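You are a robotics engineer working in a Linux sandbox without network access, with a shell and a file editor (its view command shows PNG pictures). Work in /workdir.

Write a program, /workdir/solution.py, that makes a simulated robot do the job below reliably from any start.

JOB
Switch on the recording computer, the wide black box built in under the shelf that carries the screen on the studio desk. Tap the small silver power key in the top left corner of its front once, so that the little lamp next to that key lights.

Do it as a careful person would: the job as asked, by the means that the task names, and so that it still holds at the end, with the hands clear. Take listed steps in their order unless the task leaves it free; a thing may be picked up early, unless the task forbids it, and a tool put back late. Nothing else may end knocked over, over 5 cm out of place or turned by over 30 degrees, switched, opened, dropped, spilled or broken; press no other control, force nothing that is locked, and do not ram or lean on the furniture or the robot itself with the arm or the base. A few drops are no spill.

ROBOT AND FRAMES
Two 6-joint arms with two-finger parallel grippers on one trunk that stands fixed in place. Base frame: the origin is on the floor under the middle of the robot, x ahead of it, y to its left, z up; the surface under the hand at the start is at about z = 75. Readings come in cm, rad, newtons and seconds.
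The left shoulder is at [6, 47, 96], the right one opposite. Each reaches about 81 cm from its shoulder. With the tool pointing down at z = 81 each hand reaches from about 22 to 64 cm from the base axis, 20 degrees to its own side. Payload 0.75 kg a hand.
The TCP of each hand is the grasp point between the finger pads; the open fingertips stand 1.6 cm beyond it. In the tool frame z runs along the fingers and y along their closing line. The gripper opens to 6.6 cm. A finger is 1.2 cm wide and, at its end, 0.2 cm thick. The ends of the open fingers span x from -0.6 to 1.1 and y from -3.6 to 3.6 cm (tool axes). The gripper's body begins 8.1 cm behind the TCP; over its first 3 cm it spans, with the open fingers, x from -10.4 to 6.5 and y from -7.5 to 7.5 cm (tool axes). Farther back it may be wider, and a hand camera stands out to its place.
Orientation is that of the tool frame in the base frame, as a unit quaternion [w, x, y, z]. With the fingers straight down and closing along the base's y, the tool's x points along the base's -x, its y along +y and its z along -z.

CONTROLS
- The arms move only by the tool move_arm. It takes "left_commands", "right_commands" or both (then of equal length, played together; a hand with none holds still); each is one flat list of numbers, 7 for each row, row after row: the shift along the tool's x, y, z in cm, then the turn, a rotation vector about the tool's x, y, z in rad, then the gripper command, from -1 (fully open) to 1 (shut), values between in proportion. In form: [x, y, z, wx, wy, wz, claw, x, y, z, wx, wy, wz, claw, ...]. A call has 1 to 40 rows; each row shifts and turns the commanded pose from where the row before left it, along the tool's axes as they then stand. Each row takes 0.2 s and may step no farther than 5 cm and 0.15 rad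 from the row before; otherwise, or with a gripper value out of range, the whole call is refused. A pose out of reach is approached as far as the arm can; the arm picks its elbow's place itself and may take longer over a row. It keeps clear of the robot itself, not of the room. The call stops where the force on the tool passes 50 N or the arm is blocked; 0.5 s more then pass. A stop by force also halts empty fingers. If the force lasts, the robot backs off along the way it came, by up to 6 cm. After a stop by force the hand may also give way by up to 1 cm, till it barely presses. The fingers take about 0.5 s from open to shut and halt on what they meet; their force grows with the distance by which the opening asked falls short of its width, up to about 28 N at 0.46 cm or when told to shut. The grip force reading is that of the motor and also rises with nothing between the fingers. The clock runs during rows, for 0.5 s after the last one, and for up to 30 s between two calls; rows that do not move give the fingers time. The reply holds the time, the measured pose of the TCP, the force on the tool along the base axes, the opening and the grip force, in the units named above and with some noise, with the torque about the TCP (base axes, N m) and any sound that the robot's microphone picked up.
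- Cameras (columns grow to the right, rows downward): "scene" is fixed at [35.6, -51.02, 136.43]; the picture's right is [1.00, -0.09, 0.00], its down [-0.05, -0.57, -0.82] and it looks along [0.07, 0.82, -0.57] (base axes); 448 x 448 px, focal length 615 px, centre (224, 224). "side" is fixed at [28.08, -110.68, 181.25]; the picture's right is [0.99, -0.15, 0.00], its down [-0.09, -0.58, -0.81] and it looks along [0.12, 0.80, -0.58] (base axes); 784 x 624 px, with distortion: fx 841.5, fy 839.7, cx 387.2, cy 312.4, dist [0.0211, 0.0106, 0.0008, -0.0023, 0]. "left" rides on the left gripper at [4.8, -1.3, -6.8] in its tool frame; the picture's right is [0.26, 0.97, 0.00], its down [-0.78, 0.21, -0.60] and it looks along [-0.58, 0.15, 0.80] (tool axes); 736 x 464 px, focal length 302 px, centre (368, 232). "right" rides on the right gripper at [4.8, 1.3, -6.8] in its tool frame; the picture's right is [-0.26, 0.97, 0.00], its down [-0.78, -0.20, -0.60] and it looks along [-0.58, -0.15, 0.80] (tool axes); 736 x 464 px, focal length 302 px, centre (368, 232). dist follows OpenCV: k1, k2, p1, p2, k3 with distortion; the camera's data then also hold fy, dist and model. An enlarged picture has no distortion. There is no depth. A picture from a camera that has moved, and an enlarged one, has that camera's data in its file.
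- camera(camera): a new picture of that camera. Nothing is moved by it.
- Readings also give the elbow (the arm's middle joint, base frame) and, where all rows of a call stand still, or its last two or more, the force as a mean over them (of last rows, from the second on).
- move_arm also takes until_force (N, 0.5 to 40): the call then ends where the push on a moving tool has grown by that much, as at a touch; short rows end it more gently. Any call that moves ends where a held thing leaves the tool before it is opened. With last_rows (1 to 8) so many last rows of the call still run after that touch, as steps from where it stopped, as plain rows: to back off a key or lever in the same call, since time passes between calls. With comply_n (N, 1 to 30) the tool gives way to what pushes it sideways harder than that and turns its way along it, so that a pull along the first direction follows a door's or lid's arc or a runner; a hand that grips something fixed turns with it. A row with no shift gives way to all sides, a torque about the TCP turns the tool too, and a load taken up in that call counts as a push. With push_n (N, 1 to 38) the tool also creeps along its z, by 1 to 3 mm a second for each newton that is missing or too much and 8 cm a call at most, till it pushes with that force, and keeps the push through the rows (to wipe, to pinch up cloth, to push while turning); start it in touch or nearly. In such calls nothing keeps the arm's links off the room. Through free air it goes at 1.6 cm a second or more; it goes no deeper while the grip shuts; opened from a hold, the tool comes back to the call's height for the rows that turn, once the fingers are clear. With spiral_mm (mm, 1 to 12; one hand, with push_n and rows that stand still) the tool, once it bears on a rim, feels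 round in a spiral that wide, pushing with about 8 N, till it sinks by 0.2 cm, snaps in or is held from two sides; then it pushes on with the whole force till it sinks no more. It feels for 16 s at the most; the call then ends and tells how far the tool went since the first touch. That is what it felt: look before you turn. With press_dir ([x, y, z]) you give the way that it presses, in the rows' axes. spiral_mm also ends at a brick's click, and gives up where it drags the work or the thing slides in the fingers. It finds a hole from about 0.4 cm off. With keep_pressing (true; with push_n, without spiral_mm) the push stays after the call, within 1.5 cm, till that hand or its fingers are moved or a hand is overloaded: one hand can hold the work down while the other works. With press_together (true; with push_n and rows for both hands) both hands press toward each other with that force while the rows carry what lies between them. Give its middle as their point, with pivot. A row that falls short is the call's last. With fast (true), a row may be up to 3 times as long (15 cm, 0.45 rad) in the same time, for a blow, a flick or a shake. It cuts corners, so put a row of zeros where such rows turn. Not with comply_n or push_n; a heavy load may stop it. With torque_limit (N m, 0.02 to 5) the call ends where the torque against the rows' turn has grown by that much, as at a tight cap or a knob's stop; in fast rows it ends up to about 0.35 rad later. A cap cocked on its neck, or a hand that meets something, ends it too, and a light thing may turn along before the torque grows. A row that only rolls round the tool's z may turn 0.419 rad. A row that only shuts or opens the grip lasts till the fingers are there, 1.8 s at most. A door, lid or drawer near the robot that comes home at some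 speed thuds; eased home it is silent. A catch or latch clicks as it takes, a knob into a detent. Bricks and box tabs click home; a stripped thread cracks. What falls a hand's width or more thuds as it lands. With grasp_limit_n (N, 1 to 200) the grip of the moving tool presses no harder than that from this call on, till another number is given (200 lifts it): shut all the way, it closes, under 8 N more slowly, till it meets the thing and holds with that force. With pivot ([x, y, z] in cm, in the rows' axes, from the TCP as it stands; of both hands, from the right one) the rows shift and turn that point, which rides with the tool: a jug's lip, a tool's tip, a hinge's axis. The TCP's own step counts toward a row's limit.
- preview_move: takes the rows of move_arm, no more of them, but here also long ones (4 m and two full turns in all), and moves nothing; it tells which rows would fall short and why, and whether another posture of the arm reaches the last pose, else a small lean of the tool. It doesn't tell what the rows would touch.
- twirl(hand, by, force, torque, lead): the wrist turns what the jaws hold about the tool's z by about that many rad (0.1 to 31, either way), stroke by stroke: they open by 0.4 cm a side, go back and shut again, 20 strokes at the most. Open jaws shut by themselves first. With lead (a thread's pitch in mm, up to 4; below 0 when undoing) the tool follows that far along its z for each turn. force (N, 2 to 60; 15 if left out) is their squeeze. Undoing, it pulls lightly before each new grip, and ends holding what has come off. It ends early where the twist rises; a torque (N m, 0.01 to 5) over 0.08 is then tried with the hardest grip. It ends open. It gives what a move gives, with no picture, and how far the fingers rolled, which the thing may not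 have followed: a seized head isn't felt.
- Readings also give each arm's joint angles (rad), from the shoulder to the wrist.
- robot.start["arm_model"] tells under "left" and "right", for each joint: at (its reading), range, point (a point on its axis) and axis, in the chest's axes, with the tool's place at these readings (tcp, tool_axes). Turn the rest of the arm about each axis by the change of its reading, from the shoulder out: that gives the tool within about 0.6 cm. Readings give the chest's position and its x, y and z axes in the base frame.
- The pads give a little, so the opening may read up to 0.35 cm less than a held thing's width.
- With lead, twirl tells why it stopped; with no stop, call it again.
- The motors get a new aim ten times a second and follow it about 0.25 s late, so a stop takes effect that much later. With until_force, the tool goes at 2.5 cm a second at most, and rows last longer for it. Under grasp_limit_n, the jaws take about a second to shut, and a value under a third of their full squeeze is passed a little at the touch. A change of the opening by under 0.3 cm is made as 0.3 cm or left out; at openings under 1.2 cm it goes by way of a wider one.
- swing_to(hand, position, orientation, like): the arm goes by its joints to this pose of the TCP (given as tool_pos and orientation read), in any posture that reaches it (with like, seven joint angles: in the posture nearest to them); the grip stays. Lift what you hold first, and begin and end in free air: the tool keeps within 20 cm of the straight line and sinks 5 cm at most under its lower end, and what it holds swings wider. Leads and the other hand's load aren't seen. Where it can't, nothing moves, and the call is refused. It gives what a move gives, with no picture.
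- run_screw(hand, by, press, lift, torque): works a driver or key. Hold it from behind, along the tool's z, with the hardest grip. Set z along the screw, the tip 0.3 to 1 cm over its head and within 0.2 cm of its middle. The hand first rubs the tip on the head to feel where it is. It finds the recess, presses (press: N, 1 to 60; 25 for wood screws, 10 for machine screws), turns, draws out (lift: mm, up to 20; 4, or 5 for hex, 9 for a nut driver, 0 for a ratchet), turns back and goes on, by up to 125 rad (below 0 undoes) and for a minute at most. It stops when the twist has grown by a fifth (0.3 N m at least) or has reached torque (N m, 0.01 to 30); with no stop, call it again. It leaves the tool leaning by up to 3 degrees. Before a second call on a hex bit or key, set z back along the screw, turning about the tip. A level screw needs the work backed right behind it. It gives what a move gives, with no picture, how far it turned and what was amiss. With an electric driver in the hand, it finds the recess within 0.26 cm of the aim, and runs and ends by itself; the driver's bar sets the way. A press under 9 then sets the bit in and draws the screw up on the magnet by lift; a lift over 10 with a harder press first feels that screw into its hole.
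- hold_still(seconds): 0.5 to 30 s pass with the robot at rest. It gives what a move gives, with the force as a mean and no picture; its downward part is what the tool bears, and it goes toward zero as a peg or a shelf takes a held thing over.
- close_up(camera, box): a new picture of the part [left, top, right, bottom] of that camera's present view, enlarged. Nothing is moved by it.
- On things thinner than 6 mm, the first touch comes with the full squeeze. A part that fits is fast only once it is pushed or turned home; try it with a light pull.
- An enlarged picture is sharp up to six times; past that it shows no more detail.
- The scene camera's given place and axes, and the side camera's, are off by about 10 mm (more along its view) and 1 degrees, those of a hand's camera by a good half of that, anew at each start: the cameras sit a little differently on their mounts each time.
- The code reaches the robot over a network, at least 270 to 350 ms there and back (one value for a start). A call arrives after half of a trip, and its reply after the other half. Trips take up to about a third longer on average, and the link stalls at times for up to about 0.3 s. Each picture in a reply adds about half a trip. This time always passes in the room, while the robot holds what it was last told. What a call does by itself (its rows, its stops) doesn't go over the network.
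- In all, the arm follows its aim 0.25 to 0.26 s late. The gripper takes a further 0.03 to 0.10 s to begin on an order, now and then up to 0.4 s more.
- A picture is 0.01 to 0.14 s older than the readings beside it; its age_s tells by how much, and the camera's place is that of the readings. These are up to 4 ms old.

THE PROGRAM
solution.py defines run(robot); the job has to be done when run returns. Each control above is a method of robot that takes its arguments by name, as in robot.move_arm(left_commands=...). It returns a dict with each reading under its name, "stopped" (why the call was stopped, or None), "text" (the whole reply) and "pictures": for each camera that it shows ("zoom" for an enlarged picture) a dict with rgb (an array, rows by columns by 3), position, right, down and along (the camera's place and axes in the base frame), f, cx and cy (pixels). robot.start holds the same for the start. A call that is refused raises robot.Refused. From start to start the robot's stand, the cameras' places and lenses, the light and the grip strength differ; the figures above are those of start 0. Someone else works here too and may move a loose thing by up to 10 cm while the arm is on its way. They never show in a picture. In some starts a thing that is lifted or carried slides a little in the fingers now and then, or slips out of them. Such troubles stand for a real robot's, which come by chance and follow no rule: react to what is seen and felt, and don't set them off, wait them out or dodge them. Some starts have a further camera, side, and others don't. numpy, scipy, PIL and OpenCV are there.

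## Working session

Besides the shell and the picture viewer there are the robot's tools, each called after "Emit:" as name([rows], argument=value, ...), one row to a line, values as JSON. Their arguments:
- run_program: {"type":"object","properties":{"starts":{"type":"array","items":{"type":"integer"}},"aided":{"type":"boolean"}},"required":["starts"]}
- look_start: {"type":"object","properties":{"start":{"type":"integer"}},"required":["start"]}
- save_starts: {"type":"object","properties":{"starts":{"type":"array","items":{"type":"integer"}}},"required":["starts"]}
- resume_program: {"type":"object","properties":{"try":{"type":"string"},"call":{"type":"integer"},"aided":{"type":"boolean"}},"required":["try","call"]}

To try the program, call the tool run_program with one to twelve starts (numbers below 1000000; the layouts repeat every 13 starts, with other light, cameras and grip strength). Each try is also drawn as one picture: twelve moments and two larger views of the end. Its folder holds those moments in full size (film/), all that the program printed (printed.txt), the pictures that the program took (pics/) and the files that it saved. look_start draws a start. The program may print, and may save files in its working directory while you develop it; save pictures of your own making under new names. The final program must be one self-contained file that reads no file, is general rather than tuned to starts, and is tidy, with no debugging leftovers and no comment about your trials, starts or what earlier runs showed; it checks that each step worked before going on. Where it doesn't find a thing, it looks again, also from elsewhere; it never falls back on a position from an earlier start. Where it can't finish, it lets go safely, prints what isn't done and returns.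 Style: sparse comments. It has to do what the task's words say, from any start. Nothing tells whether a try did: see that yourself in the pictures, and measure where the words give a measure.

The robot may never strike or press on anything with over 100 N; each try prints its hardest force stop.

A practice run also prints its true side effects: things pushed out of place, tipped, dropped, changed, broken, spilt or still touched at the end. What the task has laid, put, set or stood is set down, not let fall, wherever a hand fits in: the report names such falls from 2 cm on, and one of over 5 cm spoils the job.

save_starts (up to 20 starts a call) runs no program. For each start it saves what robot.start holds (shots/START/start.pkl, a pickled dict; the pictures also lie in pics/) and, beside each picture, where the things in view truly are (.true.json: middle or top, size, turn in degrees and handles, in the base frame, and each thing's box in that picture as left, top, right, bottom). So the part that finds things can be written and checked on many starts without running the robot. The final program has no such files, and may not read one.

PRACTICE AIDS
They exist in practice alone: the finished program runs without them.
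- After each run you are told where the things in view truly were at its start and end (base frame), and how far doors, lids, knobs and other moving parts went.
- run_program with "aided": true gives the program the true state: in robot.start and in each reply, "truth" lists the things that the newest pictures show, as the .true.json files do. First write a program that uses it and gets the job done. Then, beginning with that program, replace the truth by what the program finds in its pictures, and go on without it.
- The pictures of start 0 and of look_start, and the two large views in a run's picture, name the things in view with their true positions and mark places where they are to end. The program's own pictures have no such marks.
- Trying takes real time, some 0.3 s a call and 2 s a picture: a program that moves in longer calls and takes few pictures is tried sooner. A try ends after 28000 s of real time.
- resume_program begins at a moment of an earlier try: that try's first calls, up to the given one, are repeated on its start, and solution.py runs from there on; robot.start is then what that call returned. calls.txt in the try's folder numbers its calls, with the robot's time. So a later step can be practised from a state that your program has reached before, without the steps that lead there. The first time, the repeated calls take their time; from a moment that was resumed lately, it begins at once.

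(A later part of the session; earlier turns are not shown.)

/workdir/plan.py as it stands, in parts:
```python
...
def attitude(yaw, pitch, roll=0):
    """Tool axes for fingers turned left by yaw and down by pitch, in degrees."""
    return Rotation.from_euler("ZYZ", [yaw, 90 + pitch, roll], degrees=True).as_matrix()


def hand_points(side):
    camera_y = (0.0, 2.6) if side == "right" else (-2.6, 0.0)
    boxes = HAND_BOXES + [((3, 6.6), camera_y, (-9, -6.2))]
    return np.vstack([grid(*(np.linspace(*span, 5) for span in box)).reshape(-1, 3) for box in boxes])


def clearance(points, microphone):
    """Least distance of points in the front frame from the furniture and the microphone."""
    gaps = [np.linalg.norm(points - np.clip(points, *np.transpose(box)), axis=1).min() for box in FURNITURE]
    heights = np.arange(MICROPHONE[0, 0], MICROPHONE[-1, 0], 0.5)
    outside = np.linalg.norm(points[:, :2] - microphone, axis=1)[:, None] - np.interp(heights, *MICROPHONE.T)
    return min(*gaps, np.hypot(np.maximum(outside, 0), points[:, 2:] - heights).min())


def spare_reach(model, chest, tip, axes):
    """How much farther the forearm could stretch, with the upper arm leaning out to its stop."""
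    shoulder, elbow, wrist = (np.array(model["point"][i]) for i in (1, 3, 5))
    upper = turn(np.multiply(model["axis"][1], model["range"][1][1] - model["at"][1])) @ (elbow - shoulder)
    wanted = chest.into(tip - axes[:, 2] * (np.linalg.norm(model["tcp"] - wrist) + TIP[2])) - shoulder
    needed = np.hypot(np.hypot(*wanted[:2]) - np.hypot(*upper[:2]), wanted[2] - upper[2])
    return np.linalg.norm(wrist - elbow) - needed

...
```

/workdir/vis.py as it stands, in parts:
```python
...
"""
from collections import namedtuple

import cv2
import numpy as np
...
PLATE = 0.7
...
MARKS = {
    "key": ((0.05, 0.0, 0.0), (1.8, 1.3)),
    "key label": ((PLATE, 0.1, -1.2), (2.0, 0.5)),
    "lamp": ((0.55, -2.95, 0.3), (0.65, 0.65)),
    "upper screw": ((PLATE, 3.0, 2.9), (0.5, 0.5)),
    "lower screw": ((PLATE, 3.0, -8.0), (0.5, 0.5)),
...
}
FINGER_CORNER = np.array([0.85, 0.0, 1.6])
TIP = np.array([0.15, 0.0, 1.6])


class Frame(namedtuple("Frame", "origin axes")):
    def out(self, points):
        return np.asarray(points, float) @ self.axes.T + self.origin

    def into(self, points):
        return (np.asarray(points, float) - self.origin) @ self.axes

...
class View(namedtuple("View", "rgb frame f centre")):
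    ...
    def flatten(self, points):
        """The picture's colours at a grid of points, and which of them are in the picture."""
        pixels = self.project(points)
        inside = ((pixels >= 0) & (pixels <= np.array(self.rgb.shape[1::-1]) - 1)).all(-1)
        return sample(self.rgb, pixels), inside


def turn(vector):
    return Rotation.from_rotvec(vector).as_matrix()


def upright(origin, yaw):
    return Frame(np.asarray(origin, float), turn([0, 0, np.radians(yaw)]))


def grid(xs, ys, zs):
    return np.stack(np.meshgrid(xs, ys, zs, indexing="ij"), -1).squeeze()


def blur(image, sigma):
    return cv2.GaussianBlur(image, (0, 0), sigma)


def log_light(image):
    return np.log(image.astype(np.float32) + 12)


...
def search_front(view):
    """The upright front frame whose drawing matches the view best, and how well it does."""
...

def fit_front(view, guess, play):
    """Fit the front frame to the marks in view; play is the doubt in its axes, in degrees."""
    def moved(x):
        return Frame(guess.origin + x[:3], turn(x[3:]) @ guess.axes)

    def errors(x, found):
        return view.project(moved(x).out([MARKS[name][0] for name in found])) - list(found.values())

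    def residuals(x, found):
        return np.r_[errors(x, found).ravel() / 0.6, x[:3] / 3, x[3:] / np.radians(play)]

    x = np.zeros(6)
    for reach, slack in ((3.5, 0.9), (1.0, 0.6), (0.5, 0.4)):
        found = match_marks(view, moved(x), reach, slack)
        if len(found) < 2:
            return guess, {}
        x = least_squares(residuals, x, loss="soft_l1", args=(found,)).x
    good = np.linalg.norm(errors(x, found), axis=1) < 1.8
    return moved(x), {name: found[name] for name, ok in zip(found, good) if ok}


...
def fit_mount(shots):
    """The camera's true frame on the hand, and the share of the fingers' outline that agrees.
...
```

```bash
cd /workdir; python3 - <<'E'
v=open('vis.py').read(); p=open('plan.py').read().split('#CUT')[1]
v=v.replace("from collections import namedtuple\n","from collections import namedtuple\nfrom itertools import product\n")
v=v.replace('''FINGER_CORNER =''','''# Boxes (x, y and z spans) to keep off: shelf, screen foot, shelf wall, plate, other controls, desk.
FURNITURE = [
    ((-1.6, 20), (-50, 7), (4.6, 6.6)),
    ((2.5, 20), (-50, -4), (6.6, 8)),
    ((-1.6, 20), (5, 7), (-10, 5)),
    ((PLATE, 20), (-50, 5), (-10, 5)),
    ((-3, 1), (-34, -6.5), (-7, -2.5)),
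    ((-40, 20), (-50, 20), (-12, -8)),
]
# The desk microphone's radius by height.
MICROPHONE = np.array([(-9.5, 5), (-8, 5), (-7.9, 0.75), (4.9, 0.75), (5, 1.25), (8.1, 1.25),
                       (8.2, 2.2), (12.5, 3.5), (18.4, 2)])
# The shut hand in tool axes: finger roots, rail, motor, camera bracket.
HAND_BOXES = [
    ((-2.3, 2.8), (-2.9, 2.9), (-8.1, -4.4)),
    ((-2.6, 1.6), (-7.5, 7.5), (-10, -8)),
    ((-3.6, 3.0), (-4.0, 4.0), (-14, -8)),
    ((-11.5, -6.2), (-2.3, 2.3), (-13.6, -8.6)),
]
FINGER_CORNER =''',1).replace('''TIP = np.array([0.15, 0.0, 1.6])
''','''TIP = np.array([0.15, 0.0, 1.6])
OPEN, SHUT = -1, 1


class Trouble(Exception):
    """A step did not work."""
''')
main='''

def find_microphone(view, front):
    """Where the microphone's dark foot and stem stand in the front frame, and how well they show."""
    light = view._replace(rgb=blur(log_light(view.rgb.mean(2)), 0.8))
    places = grid(np.arange(-26, 2, 0.25), np.arange(-14, 22, 0.25), 0)
    sight = (places - front.into(view.frame.origin)) * [1, 1, 0]
    across = np.cross(sight, [0, 0, 1]) / (np.linalg.norm(sight, axis=-1, keepdims=True) + 1e-6)

    def darker(inner, outer):
        (a, seen_a), (b, seen_b) = (light.flatten(front.out(places + p)) for p in (inner, outer))
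        return np.tanh((b - a) / 0.4) * (seen_a & seen_b)

    spokes = [np.array([np.cos(a), np.sin(a), 0]) for a in np.arange(24) * np.pi / 12]
    foot = np.mean([darker(4 * s - [0, 0, 8.7], 6.2 * s - [0, 0, 8.7]) for s in spokes], 0)
    stem = np.mean([np.minimum(*(darker([0, 0, z], s * across + [0, 0, z]) for s in (-1.3, 1.3)))
                    for z in range(-4, 5)], 0)
    scores = blur(0.65 * foot + 0.35 * stem, 1.5)
    return places.reshape(-1, 3)[scores.argmax(), :2], scores.max()

'''+p+'''

def rows_between(start, goal, grip, step):
    spin = Rotation.from_matrix(start.axes.T @ goal.axes).as_rotvec()
    shift = goal.origin - start.origin
    count = int(np.ceil(max(np.linalg.norm(shift) / step, np.linalg.norm(spin) / 0.08, 1)))
    return [[*(shift / count) @ start.axes @ turn(spin * i / count), *spin / count, grip] for i in range(count)]


def tip_at(point, axes):
    return Frame(np.asarray(point, float) - axes @ TIP, axes)


class Hand:
    """One arm. Moves count from the measured pose, which cancels the joints' steady lag."""

    def __init__(self, robot, side):
        self.robot, self.side = robot, side
        self.reading = robot.start
        self.grip = OPEN
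        self.mount = None

    @property
    def pose(self):
        w, x, y, z = self.reading[f"{self.side}_orientation"]
        return Frame(np.array(self.reading[f"{self.side}_tool_pos"]), Rotation.from_quat([x, y, z, w]).as_matrix())

    @property
    def tip(self):
        return self.pose.out(TIP)

    def play(self, rows, **options):
        self.reading = self.robot.move_arm(**{f"{self.side}_commands": np.ravel(rows).tolist()}, **options)

    def check(self, goal):
        if self.reading["stopped"] or np.linalg.norm(self.pose.origin - goal.origin) > 5:
            raise Trouble(f"the {self.side} hand did not arrive ({self.reading['stopped'] or 'it fell short'})")

    def move(self, goal, step=2.5):
        self.play(rows_between(self.pose, goal, self.grip, step))
        self.check(goal)

    def swing(self, goal):
        x, y, z, w = Rotation.from_matrix(goal.axes).as_quat().tolist()
        straight_wrist = list(self.reading[f"{self.side}_joint angles"][:4]) + [0, 0, 0]
        self.reading = self.robot.swing_to(hand=self.side, position=goal.origin.tolist(),
                                           orientation=[w, x, y, z], like=straight_wrist)
        self.check(goal)

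    def set_grip(self, grip):
        self.grip = grip
        self.play([[0] * 6 + [grip]] * 2)

    def look(self):
        picture = self.robot.camera(camera=self.side)["pictures"][self.side]
        if self.mount is None:
            axes = Rotation.from_matrix(np.column_stack([picture[k] for k in ("right", "down", "along")]))
            frame = Frame(np.array(picture["position"]), axes.as_matrix())
        else:
            frame = Frame(self.pose.out(self.mount.origin), self.pose.axes @ self.mount.axes)
        return View(picture["rgb"], frame, picture["f"], np.array([picture["cx"], picture["cy"]]) - 0.5)

    def calibrate(self):
        """Find the camera's true seat from the outline of the fingers, open and then shut."""
        self.mount, shots = None, []
        for grip in (OPEN, SHUT):
            self.set_grip(grip)
            view = self.look()
            on_hand = Frame(self.pose.into(view.frame.origin), self.pose.axes.T @ view.frame.axes)
            shots.append((view._replace(frame=on_hand), self.reading[f"{self.side}_width"]))
        mount, agreement = fit_mount(shots)
        if agreement > 0.65 and shots[-1][1] < 0.3:
            self.mount = mount


def survey(hands):
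    """Look over the desk, from one place after another, for the front and the microphone."""
    for side, yaw, pitch, height in (("right", 20, 48, 100), ("right", 5, 52, 105), ("right", 40, 45, 98),
                                     ("left", -20, 48, 100), ("right", -20, 48, 100), ("left", 10, 48, 100)):
        hand = hands[side]
        hand.grip = SHUT
        hand.move(Frame(np.array([34, hand.pose.origin[1], height]), attitude(yaw, pitch)))
        view = hand.look()
        front, marks = fit_front(view, search_front(view)[0], 9.5, 4)
        if len(marks) >= 6:
            microphone, certainty = find_microphone(view, front)
            if certainty > 0.35:
                return front, microphone
    raise Trouble("the computer's front and the microphone before it were not found")


def heading(lean):
    """The way the fingertip travels, in the front frame: squarer to the key than the fingers point."""
    return attitude(lean[0] / 2, lean[1])[:, 2]


def choose_lean(hand, front, microphone):
    """The attitude that best shares out room and reach for this hand, and its cost."""
    start = hand.robot.start
    chest = Frame(np.array(start["chest position"]), np.transpose(start["chest axes"]))
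    body = hand_points(hand.side) - TIP

    def cost(lean):
        axes = attitude(*lean)
        reach = spare_reach(start["arm_model"][hand.side], chest, front.origin, front.axes @ axes)
        if reach < 0:
            return np.inf
        room = min(clearance(body @ axes.T + depth * heading(lean), microphone) for depth in (0.4, -2.5, -6))
        return np.exp(-room / 0.6) + np.exp((0.9 - reach) / 0.6) + 0.0004 * lean[2]

    return min((cost(lean), lean) for lean in product(range(4, 41, 2), (10, 15, 20), range(0, 76, 15)))


def stand_ready(hand, hands, front):
    """Draw both hands back, park the idle one and calibrate the other over the bare desk."""
    desk = upright(front.origin, front.yaw)
    down = attitude(desk.yaw, 88)
    for each in hands.values():
        each.move(Frame(desk.out([-28, desk.into(each.pose.origin)[1], 16]), down))
    idle = hands["left" if hand.side == "right" else "right"]
    aside = desk.into(idle.pose.origin)[1]
    idle.move(Frame(desk.out([-28, max(aside, 24) if idle.side == "left" else min(aside, -38), 20]), down))
    for aside in (-8, -12, -4):
        hand.move(Frame(desk.out([-28, aside, 11]), down))
        hand.calibrate()
        if hand.mount is not None:
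            return
    raise Trouble("the fingertips were not made out in the hand's camera")


def step_to(hand, front, lean, gap, reach, play):
    """Bring the tip to gap before the key, look, and return the view and the corrected front."""
    hand.move(tip_at(front.out(-gap * heading(lean)), front.axes @ attitude(*lean)), step=0.8)
    for _ in range(2):
        view = hand.look()
        fitted, marks = fit_front(view, front, reach, play)
        if len(marks) >= (4 if gap > 10 else 2):
            return view, fitted
    raise Trouble("the key was lost from sight")


def tap(hand, front, lean, force):
    way = front.axes @ heading(lean)
    axes = hand.pose.axes
    hand.move(tip_at(front.origin - 1.3 * way, axes), step=0.4)
    deep = tip_at(front.origin + 1.2 * way, hand.pose.axes)
    press = rows_between(hand.pose, deep, SHUT, 0.13)
    # Joint friction makes the hand sink as it turns back, so the release also lifts.
    release = rows_between(deep, deep._replace(origin=deep.origin - 4 * way + [0, 0, 1]), SHUT, 1.6)
    hand.play(press + release, until_force=force, last_rows=len(release))


def run(robot):
    hands = {side: Hand(robot, side) for side in ("right", "left")}
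    front, microphone = survey(hands)
    (cost, lean), side = min((choose_lean(hand, front, microphone), side) for side, hand in hands.items())
    hand = hands[side]
    stand_ready(hand, hands, front)
    front = upright(front.origin, front.yaw)
    hand.swing(tip_at(front.out([-18, -5, 6]), front.axes @ attitude(lean[0], 22, lean[2])))
    front, marks = fit_front(hand.look(), front, 5, 4)
    cost, lean = choose_lean(hand, front, microphone)
    for gap in (13, 9, 6, 3.5):
        view, front = step_to(hand, front, lean, gap, *((2.5, 2) if gap > 10 else (0.8, 0.7)))
    tap(hand, front, lean, 7)
    view, front = step_to(hand, front, lean, 14, 2.5, 2)
    robot.hold_still(seconds=3)
    hand.look()
'''
v=v.replace('''def fit_front(view, guess, play):
    """Fit the front frame to the marks in view; play is the doubt in its axes, in degrees."""''','''def fit_front(view, guess, doubt, play):
    """Fit the front frame to the marks in view; the guess may be off by doubt cm and play degrees."""''')
v=v.replace("x[:3] / 3,","2 * x[:3] / doubt,").replace("((3.5, 0.9), (1.0, 0.6), (0.5, 0.4))","((doubt, min(doubt / 2, 1.0)), (0.8, 0.6), (0.5, 0.4))")
open('main.py','w').write(v+main)
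E
cat > dev.py <<'E'


import pickle, time
np.set_printoptions(precision=2, suppress=True, linewidth=200)
_run = run
LOG, TXT = [], []
def say(*a): TXT.append(' '.join(str(x) for x in a))
def wrap(name, show):
    f = globals()[name]
    def g(*a, **k):
        t = time.process_time(); r = f(*a, **k)
        say(name, show(a, r), f'{time.process_time()-t:.1f}s')
        if name in ('fit_front', 'fit_mount', 'find_microphone', 'search_front', 'lamp_glow'): LOG.append((name, plain(a), plain(r)))
        return r
    globals()[name] = g
def plain(x):
    return [plain(y) for y in x] if isinstance(x, (tuple, list)) else x
CUR = {}
def _ff(a, r):
    CUR['front'] = r[0]; h = CUR['hand']
    return f"key {r[0].origin} d {r[0].origin-a[1].origin} rot {np.degrees(Rotation.from_matrix(r[0].axes).as_rotvec())} tip {r[0].into(h.tip)} " + ''.join('x' if n in r[1] else '.' for n in MARKS)
wrap('fit_front', _ff)
wrap('search_front', lambda a, r: r[0].origin if isinstance(r[0], Frame) else r[0])
wrap('fit_mount', lambda a, r: f'{r[0].origin} {r[1]:.2f}')
wrap('find_microphone', lambda a, r: r)
wrap('choose_lean', lambda a, r: (a[0].side, r))
if 'lamp_glow' in globals(): wrap('lamp_glow', lambda a, r: r)
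_look, _play, _swing = Hand.look, Hand.play, Hand.swing
def look(self):
    CUR['hand'] = self; return _look(self)
def tell(self, tag):
    r, s = self.reading, self.side
    say('   ', tag, s, r['clock'], 'tip', CUR['front'].into(self.tip) if 'front' in CUR else self.tip, 'F', r[s+'_contact_force'], np.array(r[s+'_joint angles']), r['stopped'],
        [l for l in r['text'].split('\n') if not l.startswith(('left', 'right', 'chest', 'clock'))])
def play(self, rows, **o):
    _play(self, rows, **o); tell(self, f'TAP{len(rows)}' if o else 'move')
def swing(self, g):
    _swing(self, g); tell(self, 'swing')
Hand.look, Hand.play, Hand.swing = look, play, swing
def run(robot):
    try: _run(robot)
    finally:
        pickle.dump(LOG, open('log.pkl', 'wb')); open('log.txt', 'w').write('\n'.join(TXT)+'\n')
E
cat main.py dev.py > solution.py; python3 -c "import solution"
```

```text
(no output)
```

Emit:
run_program(starts=[0,3,4])

```text
start 0: the program ran to its end; ended at 48 s after 26 calls; force stops 0; side effects: none; picture: runs/004_start0/film.png
truly, at the start (base frame, cm): recording computer power button middle [60.9, 3.0, 84.5], slid to -0.0 (shut 0.0, open 0.3); desk microphone middle [51.1, 10.0, 88.9], turned 3.0 degrees; escape key middle [31.5, -33.8, 76.4], slid to -0.0 (shut 0.0, open 0.3); recording computer gain knob middle [61.1, -13.0, 80.2], turned to -0.0 degrees (shut 0.0, open 270.0); recording computer phantom power switch middle [60.0, -5.0, 79.5], turned to -0.0 degrees (shut 0.0, open 50.0); microphone lead middle [56.5, -1.5, 75.4]; recording computer monitor knob middle [61.5, -20.5, 80.2], turned to 135.0 degrees (shut 0.0, open 270.0); trackball middle [49.3, -36.7, 77.1], turned -17.0 degrees; recording computer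 phones knob middle [61.8, -28.0, 80.2], turned to 135.0 degrees (shut 0.0, open 270.0); space bar middle [32.5, -44.7, 76.4], slid to -0.0 (shut 0.0, open 0.3)
truly, at the end (base frame, cm): recording computer power button middle [60.9, 3.0, 84.5], slid to -0.0 (shut 0.0, open 0.3); desk microphone middle [51.1, 10.0, 88.9], turned 3.0 degrees; recording computer phantom power switch middle [60.0, -5.0, 79.5], turned to -0.0 degrees (shut 0.0, open 50.0); microphone lead middle [56.5, -1.5, 75.4]; recording computer gain knob middle [61.1, -13.0, 80.2], turned to -0.0 degrees (shut 0.0, open 270.0); recording computer monitor knob middle [61.5, -20.5, 80.2], turned to 135.0 degrees (shut 0.0, open 270.0); recording computer phones knob middle [61.8, -28.0, 80.2], turned to 135.0 degrees (shut 0.0, open 270.0); trackball middle [49.3, -36.7, 77.1], turned -17.0 degrees; escape key middle [31.5, -33.8, 76.4], slid to -0.0 (shut 0.0, open 0.3)
truly, parts that move: recording computer power button slides from 0 (shut) to 3 (open) mm: -0 at the start, -0 to -0 on the way, -0 at the end; escape key slides from 0 (shut) to 3 (open) mm: -0 at the start, -0 to -0 on the way, -0 at the end; recording computer gain knob turns from 0 (shut) to 270 (open) degrees: -0 at the start, -0 to -0 on the way, -0 at the end; recording computer phantom power switch turns from 0 (shut) to 50 (open) degrees: -0 at the start, -0 to -0 on the way, -0 at the end; recording computer monitor knob turns from 0 (shut) to 270 (open) degrees: 135 at the start, 135 to 135 on the way, 135 at the end; recording computer phones knob turns from 0 (shut) to 270 (open) degrees: 135 at the start, 135 to 135 on the way, 135 at the end; space bar slides from 0 (shut) to 3 (open) mm: -0 at the start, -0 to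 -0 on the way, -0 at the end

start 3: the program ran to its end; ended at 48 s after 26 calls; force stops 0; side effects: none; picture: runs/004_start3/film.png
truly, at the start (base frame, cm): recording computer power button middle [62.7, 8.1, 84.0], slid to -0.0 (shut 0.0, open 0.3); desk microphone middle [52.9, 15.0, 88.4], turned 3.0 degrees; escape key middle [33.5, -28.8, 75.9], slid to -0.0 (shut 0.0, open 0.3); microphone lead middle [58.3, 3.6, 74.9]; recording computer phantom power switch middle [61.9, 0.0, 79.0], turned to -0.0 degrees (shut 0.0, open 50.0); space bar middle [34.5, -39.8, 75.9], slid to -0.0 (shut 0.0, open 0.3); recording computer gain knob middle [62.9, -8.0, 79.7], turned to 0.0 degrees (shut 0.0, open 270.0)
truly, at the end (base frame, cm): recording computer power button middle [62.7, 8.1, 84.0], slid to -0.0 (shut 0.0, open 0.3); desk microphone middle [52.9, 15.0, 88.4], turned 3.0 degrees; microphone lead middle [58.3, 3.6, 74.9]; recording computer phantom power switch middle [61.9, 0.0, 79.0], turned to -0.0 degrees (shut 0.0, open 50.0); recording computer gain knob middle [62.9, -8.0, 79.7], turned to 0.0 degrees (shut 0.0, open 270.0); recording computer monitor knob middle [63.4, -15.4, 79.7], turned to 135.0 degrees (shut 0.0, open 270.0); escape key middle [33.5, -28.8, 75.9], slid to -0.0 (shut 0.0, open 0.3); space bar middle [34.5, -39.8, 75.9], slid to -0.0 (shut 0.0, open 0.3); trackball middle [51.3, -31.6, 76.6], turned -17.0 degrees; computer keyboard middle [40.1, -47.3, 75.4], turned -85.0 degrees; recording computer phones knob middle [63.8, -22.9, 79.7], turned to 135.0 degrees (shut 0.0, open 270.0); enter key middle [35.7, -52.7, 75.9], slid to -0.0 (shut 0.0, open 0.3); desk mat middle [44.6, -54.8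, 74.6], turned 5.0 degrees; wide screen middle [78.2, -23.6, 112.0], turned -87.0 degrees
truly, parts that move: recording computer power button slides from 0 (shut) to 3 (open) mm: -0 at the start, -0 to -0 on the way, -0 at the end; escape key slides from 0 (shut) to 3 (open) mm: -0 at the start, -0 to -0 on the way, -0 at the end; recording computer phantom power switch turns from 0 (shut) to 50 (open) degrees: -0 at the start, -0 to -0 on the way, -0 at the end; space bar slides from 0 (shut) to 3 (open) mm: -0 at the start, -0 to -0 on the way, -0 at the end; recording computer gain knob turns from 0 (shut) to 270 (open) degrees: 0 at the start, 0 to 0 on the way, 0 at the end; recording computer monitor knob turns from 0 (shut) to 270 (open) degrees: 135 at the start, 135 to 135 on the way, 135 at the end; recording computer phones knob turns from 0 (shut) to 270 (open) degrees: 135 at the start, 135 to 135 on the way, 135 at the end; headphone amplifier left knob turns from 0 (shut) to 270 (open) degrees: 0 at the start, 0 to 0 on the way, 0 at the end

start 4: the program ran to its end; ended at 46 s after 26 calls; force stops 0; side effects: none; picture: runs/004_start4/film.png
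truly, at the start (base frame, cm): recording computer power button middle [63.5, 4.5, 84.8], slid to -0.0 (shut 0.0, open 0.3); desk microphone middle [54.6, 12.6, 89.2], turned -4.0 degrees; escape key middle [30.0, -28.6, 76.7], slid to -0.0 (shut 0.0, open 0.3); microphone lead middle [58.6, 0.5, 75.7]; recording computer phantom power switch middle [61.7, -3.4, 79.8], turned to -0.0 degrees (shut 0.0, open 50.0); recording computer gain knob middle [61.8, -11.4, 80.5], turned to -0.0 degrees (shut 0.0, open 270.0); space bar middle [29.7, -39.6, 76.7], slid to -0.0 (shut 0.0, open 0.3); trackball middle [47.3, -33.5, 77.4], turned -24.0 degrees; recording computer monitor knob middle [61.3, -18.9, 80.5], turned to 135.0 degrees (shut 0.0, open 270.0)
truly, at the end (base frame, cm): recording computer power button middle [63.5, 4.5, 84.8], slid to -0.0 (shut 0.0, open 0.3); desk microphone middle [54.6, 12.6, 89.2], turned -4.0 degrees; recording computer phantom power switch middle [61.7, -3.4, 79.8], turned to -0.0 degrees (shut 0.0, open 50.0); microphone lead middle [58.6, 0.5, 75.7]; recording computer gain knob middle [61.8, -11.4, 80.5], turned to -0.0 degrees (shut 0.0, open 270.0); recording computer monitor knob middle [61.3, -18.9, 80.5], turned to 135.0 degrees (shut 0.0, open 270.0); recording computer phones knob middle [60.8, -26.4, 80.5], turned to 135.0 degrees (shut 0.0, open 270.0); trackball middle [47.3, -33.5, 77.4], turned -24.0 degrees; wide screen middle [75.1, -28.8, 112.8], turned -94.0 degrees
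truly, parts that move: recording computer power button slides from 0 (shut) to 3 (open) mm: -0 at the start, -0 to -0 on the way, -0 at the end; escape key slides from 0 (shut) to 3 (open) mm: -0 at the start, -0 to -0 on the way, -0 at the end; recording computer phantom power switch turns from 0 (shut) to 50 (open) degrees: -0 at the start, -0 to -0 on the way, -0 at the end; recording computer gain knob turns from 0 (shut) to 270 (open) degrees: -0 at the start, -0 to -0 on the way, -0 at the end; space bar slides from 0 (shut) to 3 (open) mm: -0 at the start, -0 to -0 on the way, -0 at the end; recording computer monitor knob turns from 0 (shut) to 270 (open) degrees: 135 at the start, 135 to 135 on the way, 135 at the end; recording computer phones knob turns from 0 (shut) to 270 (open) degrees: 135 at the start, 135 to 135 on the way, 135 at the end
```

```bash
cd /workdir; cat runs/004_start0/log.txt; for i in 3 4; do echo; grep -v "^    move" runs/004_start$i/log.txt; tail -6 runs/004_start$i/log.txt | head -2 | tail -1; done
```

```text
    move right 3.0 tip [ 35.02 -11.03  97.99] F [8.2, 15.0, 0.8] [ 1.11  0.04  0.    1.92 -0.73  0.77  1.19] None []
search_front [60.59  3.28 85.1 ] 0.5s
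fit_front key [62.17  2.94 84.39] d [ 1.58 -0.34 -0.71] rot [ 1.08 -0.41  1.51] tip [-27.4  -12.98  14.04] ..xxxxxxxxx 0.2s
find_microphone (array([-9.25,  7.25]), np.float32(0.8164867)) 0.1s
choose_lean ('right', (np.float64(0.057095553168361596), (30, 15, 30))) 0.4s
choose_lean ('left', (np.float64(2.7940375718196497), (4, 20, 75))) 0.0s
    move right 7.6 tip [-28.26 -13.45  15.93] F [-11.6, -14.0, -7.3] [ 0.91  0.29  0.    1.34 -0.03  1.46  0.88] None []
    move left 8.7 tip [-28.17  11.17  14.64] F [4.8, -6.8, 6.0] [ 0.9   0.26  0.    1.41 -0.03  1.46  0.92] None []
    move left 10.7 tip [-27.79  24.    17.4 ] F [12.5, -10.9, 3.2] [ 0.66 -0.04  0.    1.7  -0.02  1.46  0.7 ] None []
    move right 12.4 tip [-27.89  -7.99   9.7 ] F [-9.8, -15.9, -2.4] [ 0.97  0.52  0.    1.18 -0.02  1.44  0.95] None []
    move right 14.9 tip [-27.9   -7.99   9.7 ] F [2.1, 1.8, 1.0] [ 0.97  0.52  0.    1.18 -0.03  1.44  0.95] None []
    move right 17.1 tip [-27.98  -7.93   9.73] F [0.3, 2.2, 1.8] [ 0.97  0.52  0.    1.18 -0.02  1.44  0.95] None []
fit_mount [ 5.16  1.31 -7.6 ] 0.93 0.4s
    swing right 21.2 tip [-18.15  -5.1    3.61] F [11.0, 12.3, -8.9] [ 1.01  0.52  0.    1.89  0.9  -0.55 -0.1 ] None []
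fit_front key [60.44  4.02 84.22] d [-1.73  1.08 -0.18] rot [1.11 0.69 3.63] tip [-16.73  -5.62   3.48] xxxxxxxxxx. 0.2s
choose_lean ('right', (np.float64(0.04298534937929302), (28, 15, 30))) 0.5s
    move right 24.7 tip [-12.47  -3.1    5.28] F [-8.0, -10.6, 7.1] [ 0.97  0.64  0.    1.74  0.69 -0.65  0.08] None []
fit_front key [60.43  3.88 84.21] d [-0.   -0.14 -0.  ] rot [0.6  2.42 3.83] tip [-12.62  -2.96   4.87] xxxx.xxxx.. 0.2s
    move right 27.6 tip [-8.28 -2.09  2.48] F [-10.8, -12.4, 5.7] [ 0.91  0.77  0.    1.55  0.67 -0.56  0.07] None []
fit_front key [60.53  3.81 84.3 ] d [ 0.1  -0.07  0.09] rot [0.78 2.41 3.89] tip [-8.37 -2.    2.39] xxxx.xxx... 0.2s
    move right 29.9 tip [-5.56 -1.37  1.47] F [-12.6, -13.9, 5.1] [ 0.87  0.84  0.    1.42  0.68 -0.48  0.02] None []
fit_front key [60.52  3.67 84.32] d [-0.01 -0.15  0.02] rot [0.87 2.5  3.87] tip [-5.54 -1.23  1.44] xxxx.xxx... 0.2s
    move right 32.1 tip [-3.4  -0.77  0.88] F [-14.7, -13.1, 8.1] [ 0.85  0.91  0.    1.31  0.71 -0.43 -0.02] None []
fit_front key [60.45  3.69 84.37] d [-0.08  0.02  0.05] rot [0.77 2.2  3.94] tip [-3.32 -0.79  0.86] xx.x.xxx... 0.2s
    move right 34.8 tip [-1.21 -0.24  0.24] F [-14.9, -15.1, 6.9] [ 0.83  0.98  0.    1.18  0.74 -0.38 -0.07] None []
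    TAP22 right 39.1 tip [-3.68 -1.    0.26] F [15.3, 16.3, -9.6] [ 0.85  0.9   0.    1.32  0.71 -0.42 -0.02] None ['a touch in row 12; it went on from row 20', 'heard: click']
    move right 42.6 tip [-13.23  -3.32   4.06] F [11.0, 13.6, -8.7] [ 0.97  0.62  0.    1.77  0.7  -0.62  0.07] None []
fit_front key [60.58  3.94 84.23] d [ 0.13  0.25 -0.13] rot [0.97 0.89 3.49] tip [-13.26  -3.65   4.5 ] xxxxxxxxx.. 0.2s

search_front [61.09  7.28 86.9 ] 0.5s
fit_front key [64.22  8.41 84.91] d [ 3.13  1.14 -1.99] rot [-3.99 -4.54  5.39] tip [-29.55 -14.66  14.29] ..xxxxxxxxx 0.2s
find_microphone (array([-9.25,  7.25]), np.float32(0.80489135)) 0.1s
choose_lean ('right', (inf, (4, 10, 0))) 0.0s
choose_lean ('left', (np.float64(0.33131189243537623), (4, 20, 75))) 0.1s
fit_mount [ 4.59 -1.11 -7.42] 0.93 0.4s
    swing left 21.3 tip [-17.75  -4.81   4.04] F [8.6, -22.3, -7.2] [ 1.16  0.88  0.    1.19 -1.3   1.2   0.61] None []
fit_front key [63.33  7.55 84.76] d [-0.88 -0.86 -0.15] rot [2.9  2.28 0.19] tip [-16.77  -5.16   2.78] xxxx.xx.... 0.2s
choose_lean ('left', (np.float64(0.20094230712974176), (6, 20, 75))) 0.2s
fit_front key [63.34  7.61 84.43] d [ 0.    0.06 -0.33] rot [2.86 2.54 0.06] tip [-12.45  -0.98   4.89] xxxx.xx.... 0.2s
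fit_front key [63.27  7.84 84.3 ] d [-0.07  0.22 -0.12] rot [ 3.16  2.62 -0.16] tip [-8.42 -0.65  5.03] xxxx.x..... 0.2s
fit_front key [63.17  7.65 84.33] d [-0.1  -0.19  0.03] rot [ 3.42  2.71 -0.38] tip [-5.54 -0.2   2.02] xx.x....... 0.2s
fit_front key [63.1   7.68 84.37] d [-0.07  0.03  0.04] rot [ 3.6   2.83 -0.64] tip [-3.21 -0.22  1.2 ] .x.x....... 0.2s
    TAP22 left 39.3 tip [-4.17 -0.08  1.12] F [14.5, -16.6, -8.4] [ 0.9   0.94  0.    1.15 -1.44  0.92  0.53] None ['a touch in row 7; it went on from row 20']
fit_front key [63.4   7.52 84.4 ] d [ 0.3  -0.16  0.03] rot [3.15 2.73 0.19] tip [-13.44  -0.47   5.14] xxxx.xx.... 0.2s
fit_front key [63.1   7.68 84.37] d [-0.07  0.03  0.04] rot [ 3.6   2.83 -0.64] tip [-3.21 -0.22  1.2 ] .x.x....... 0.2s

search_front [62.88  3.21 85.4 ] 0.5s
fit_front key [65.25  3.41 84.03] d [ 2.37  0.21 -1.37] rot [-2.18  0.37 -4.74] tip [-29.27 -14.18  13.19] xxxxxxxxxxx 0.2s
find_microphone (array([-9.25,  7.25]), np.float32(0.82769704)) 0.1s
choose_lean ('right', (np.float64(0.9842948918873446), (40, 20, 30))) 0.2s
choose_lean ('left', (np.float64(1.7514912571138352), (4, 20, 75))) 0.0s
fit_mount [ 5.71  0.85 -7.35] 0.94 0.4s
    swing right 20.2 tip [-18.43  -5.22   2.73] F [10.1, 12.0, -8.2] [ 0.96  0.6   0.    1.75  0.79 -0.45 -0.08] None []
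fit_front key [63.69  4.91 83.55] d [-1.55  1.49 -0.48] rot [-1.2   1.36 -2.69] tip [-17.04  -5.94   2.98] xxxxxxxxx.. 0.2s
choose_lean ('right', (np.float64(0.8953193097058973), (40, 20, 30))) 0.2s
fit_front key [63.71  4.58 83.72] d [ 0.02 -0.32  0.17] rot [-1.39  1.66 -3.08] tip [-11.6   -4.13   6.4 ] xxxxxxxx... 0.2s
fit_front key [63.78  4.63 83.93] d [0.07 0.05 0.21] rot [-1.45  1.44 -2.83] tip [-7.97 -2.91  3.03] xxxxxxxx... 0.2s
fit_front key [63.74  4.67 84.06] d [-0.04  0.04  0.13] rot [-1.32  1.63 -2.77] tip [-5.22 -2.02  1.84] xxxxxxx.... 0.2s
fit_front key [63.76  4.7  84.18] d [0.02 0.03 0.13] rot [-1.03  1.43 -2.48] tip [-3.11 -1.05  1.01] xxxxxxx.... 0.2s
    TAP22 right 37.3 tip [-3.94 -1.07  0.74] F [13.7, 8.8, -12.4] [ 0.79  0.97  0.    1.11  0.96 -0.16 -0.38] None ['a touch in row 11; it went on from row 20', 'heard: click']
fit_front key [63.77  4.69 83.77] d [ 0.01 -0.01 -0.41] rot [-1.38  1.42 -2.8 ] tip [-12.28  -4.63   5.47] xxxxxxxx... 0.2s
fit_front key [63.76  4.7  84.18] d [0.02 0.03 0.13] rot [-1.03  1.43 -2.48] tip [-3.11 -1.05  1.01] xxxxxxx.... 0.2s
```

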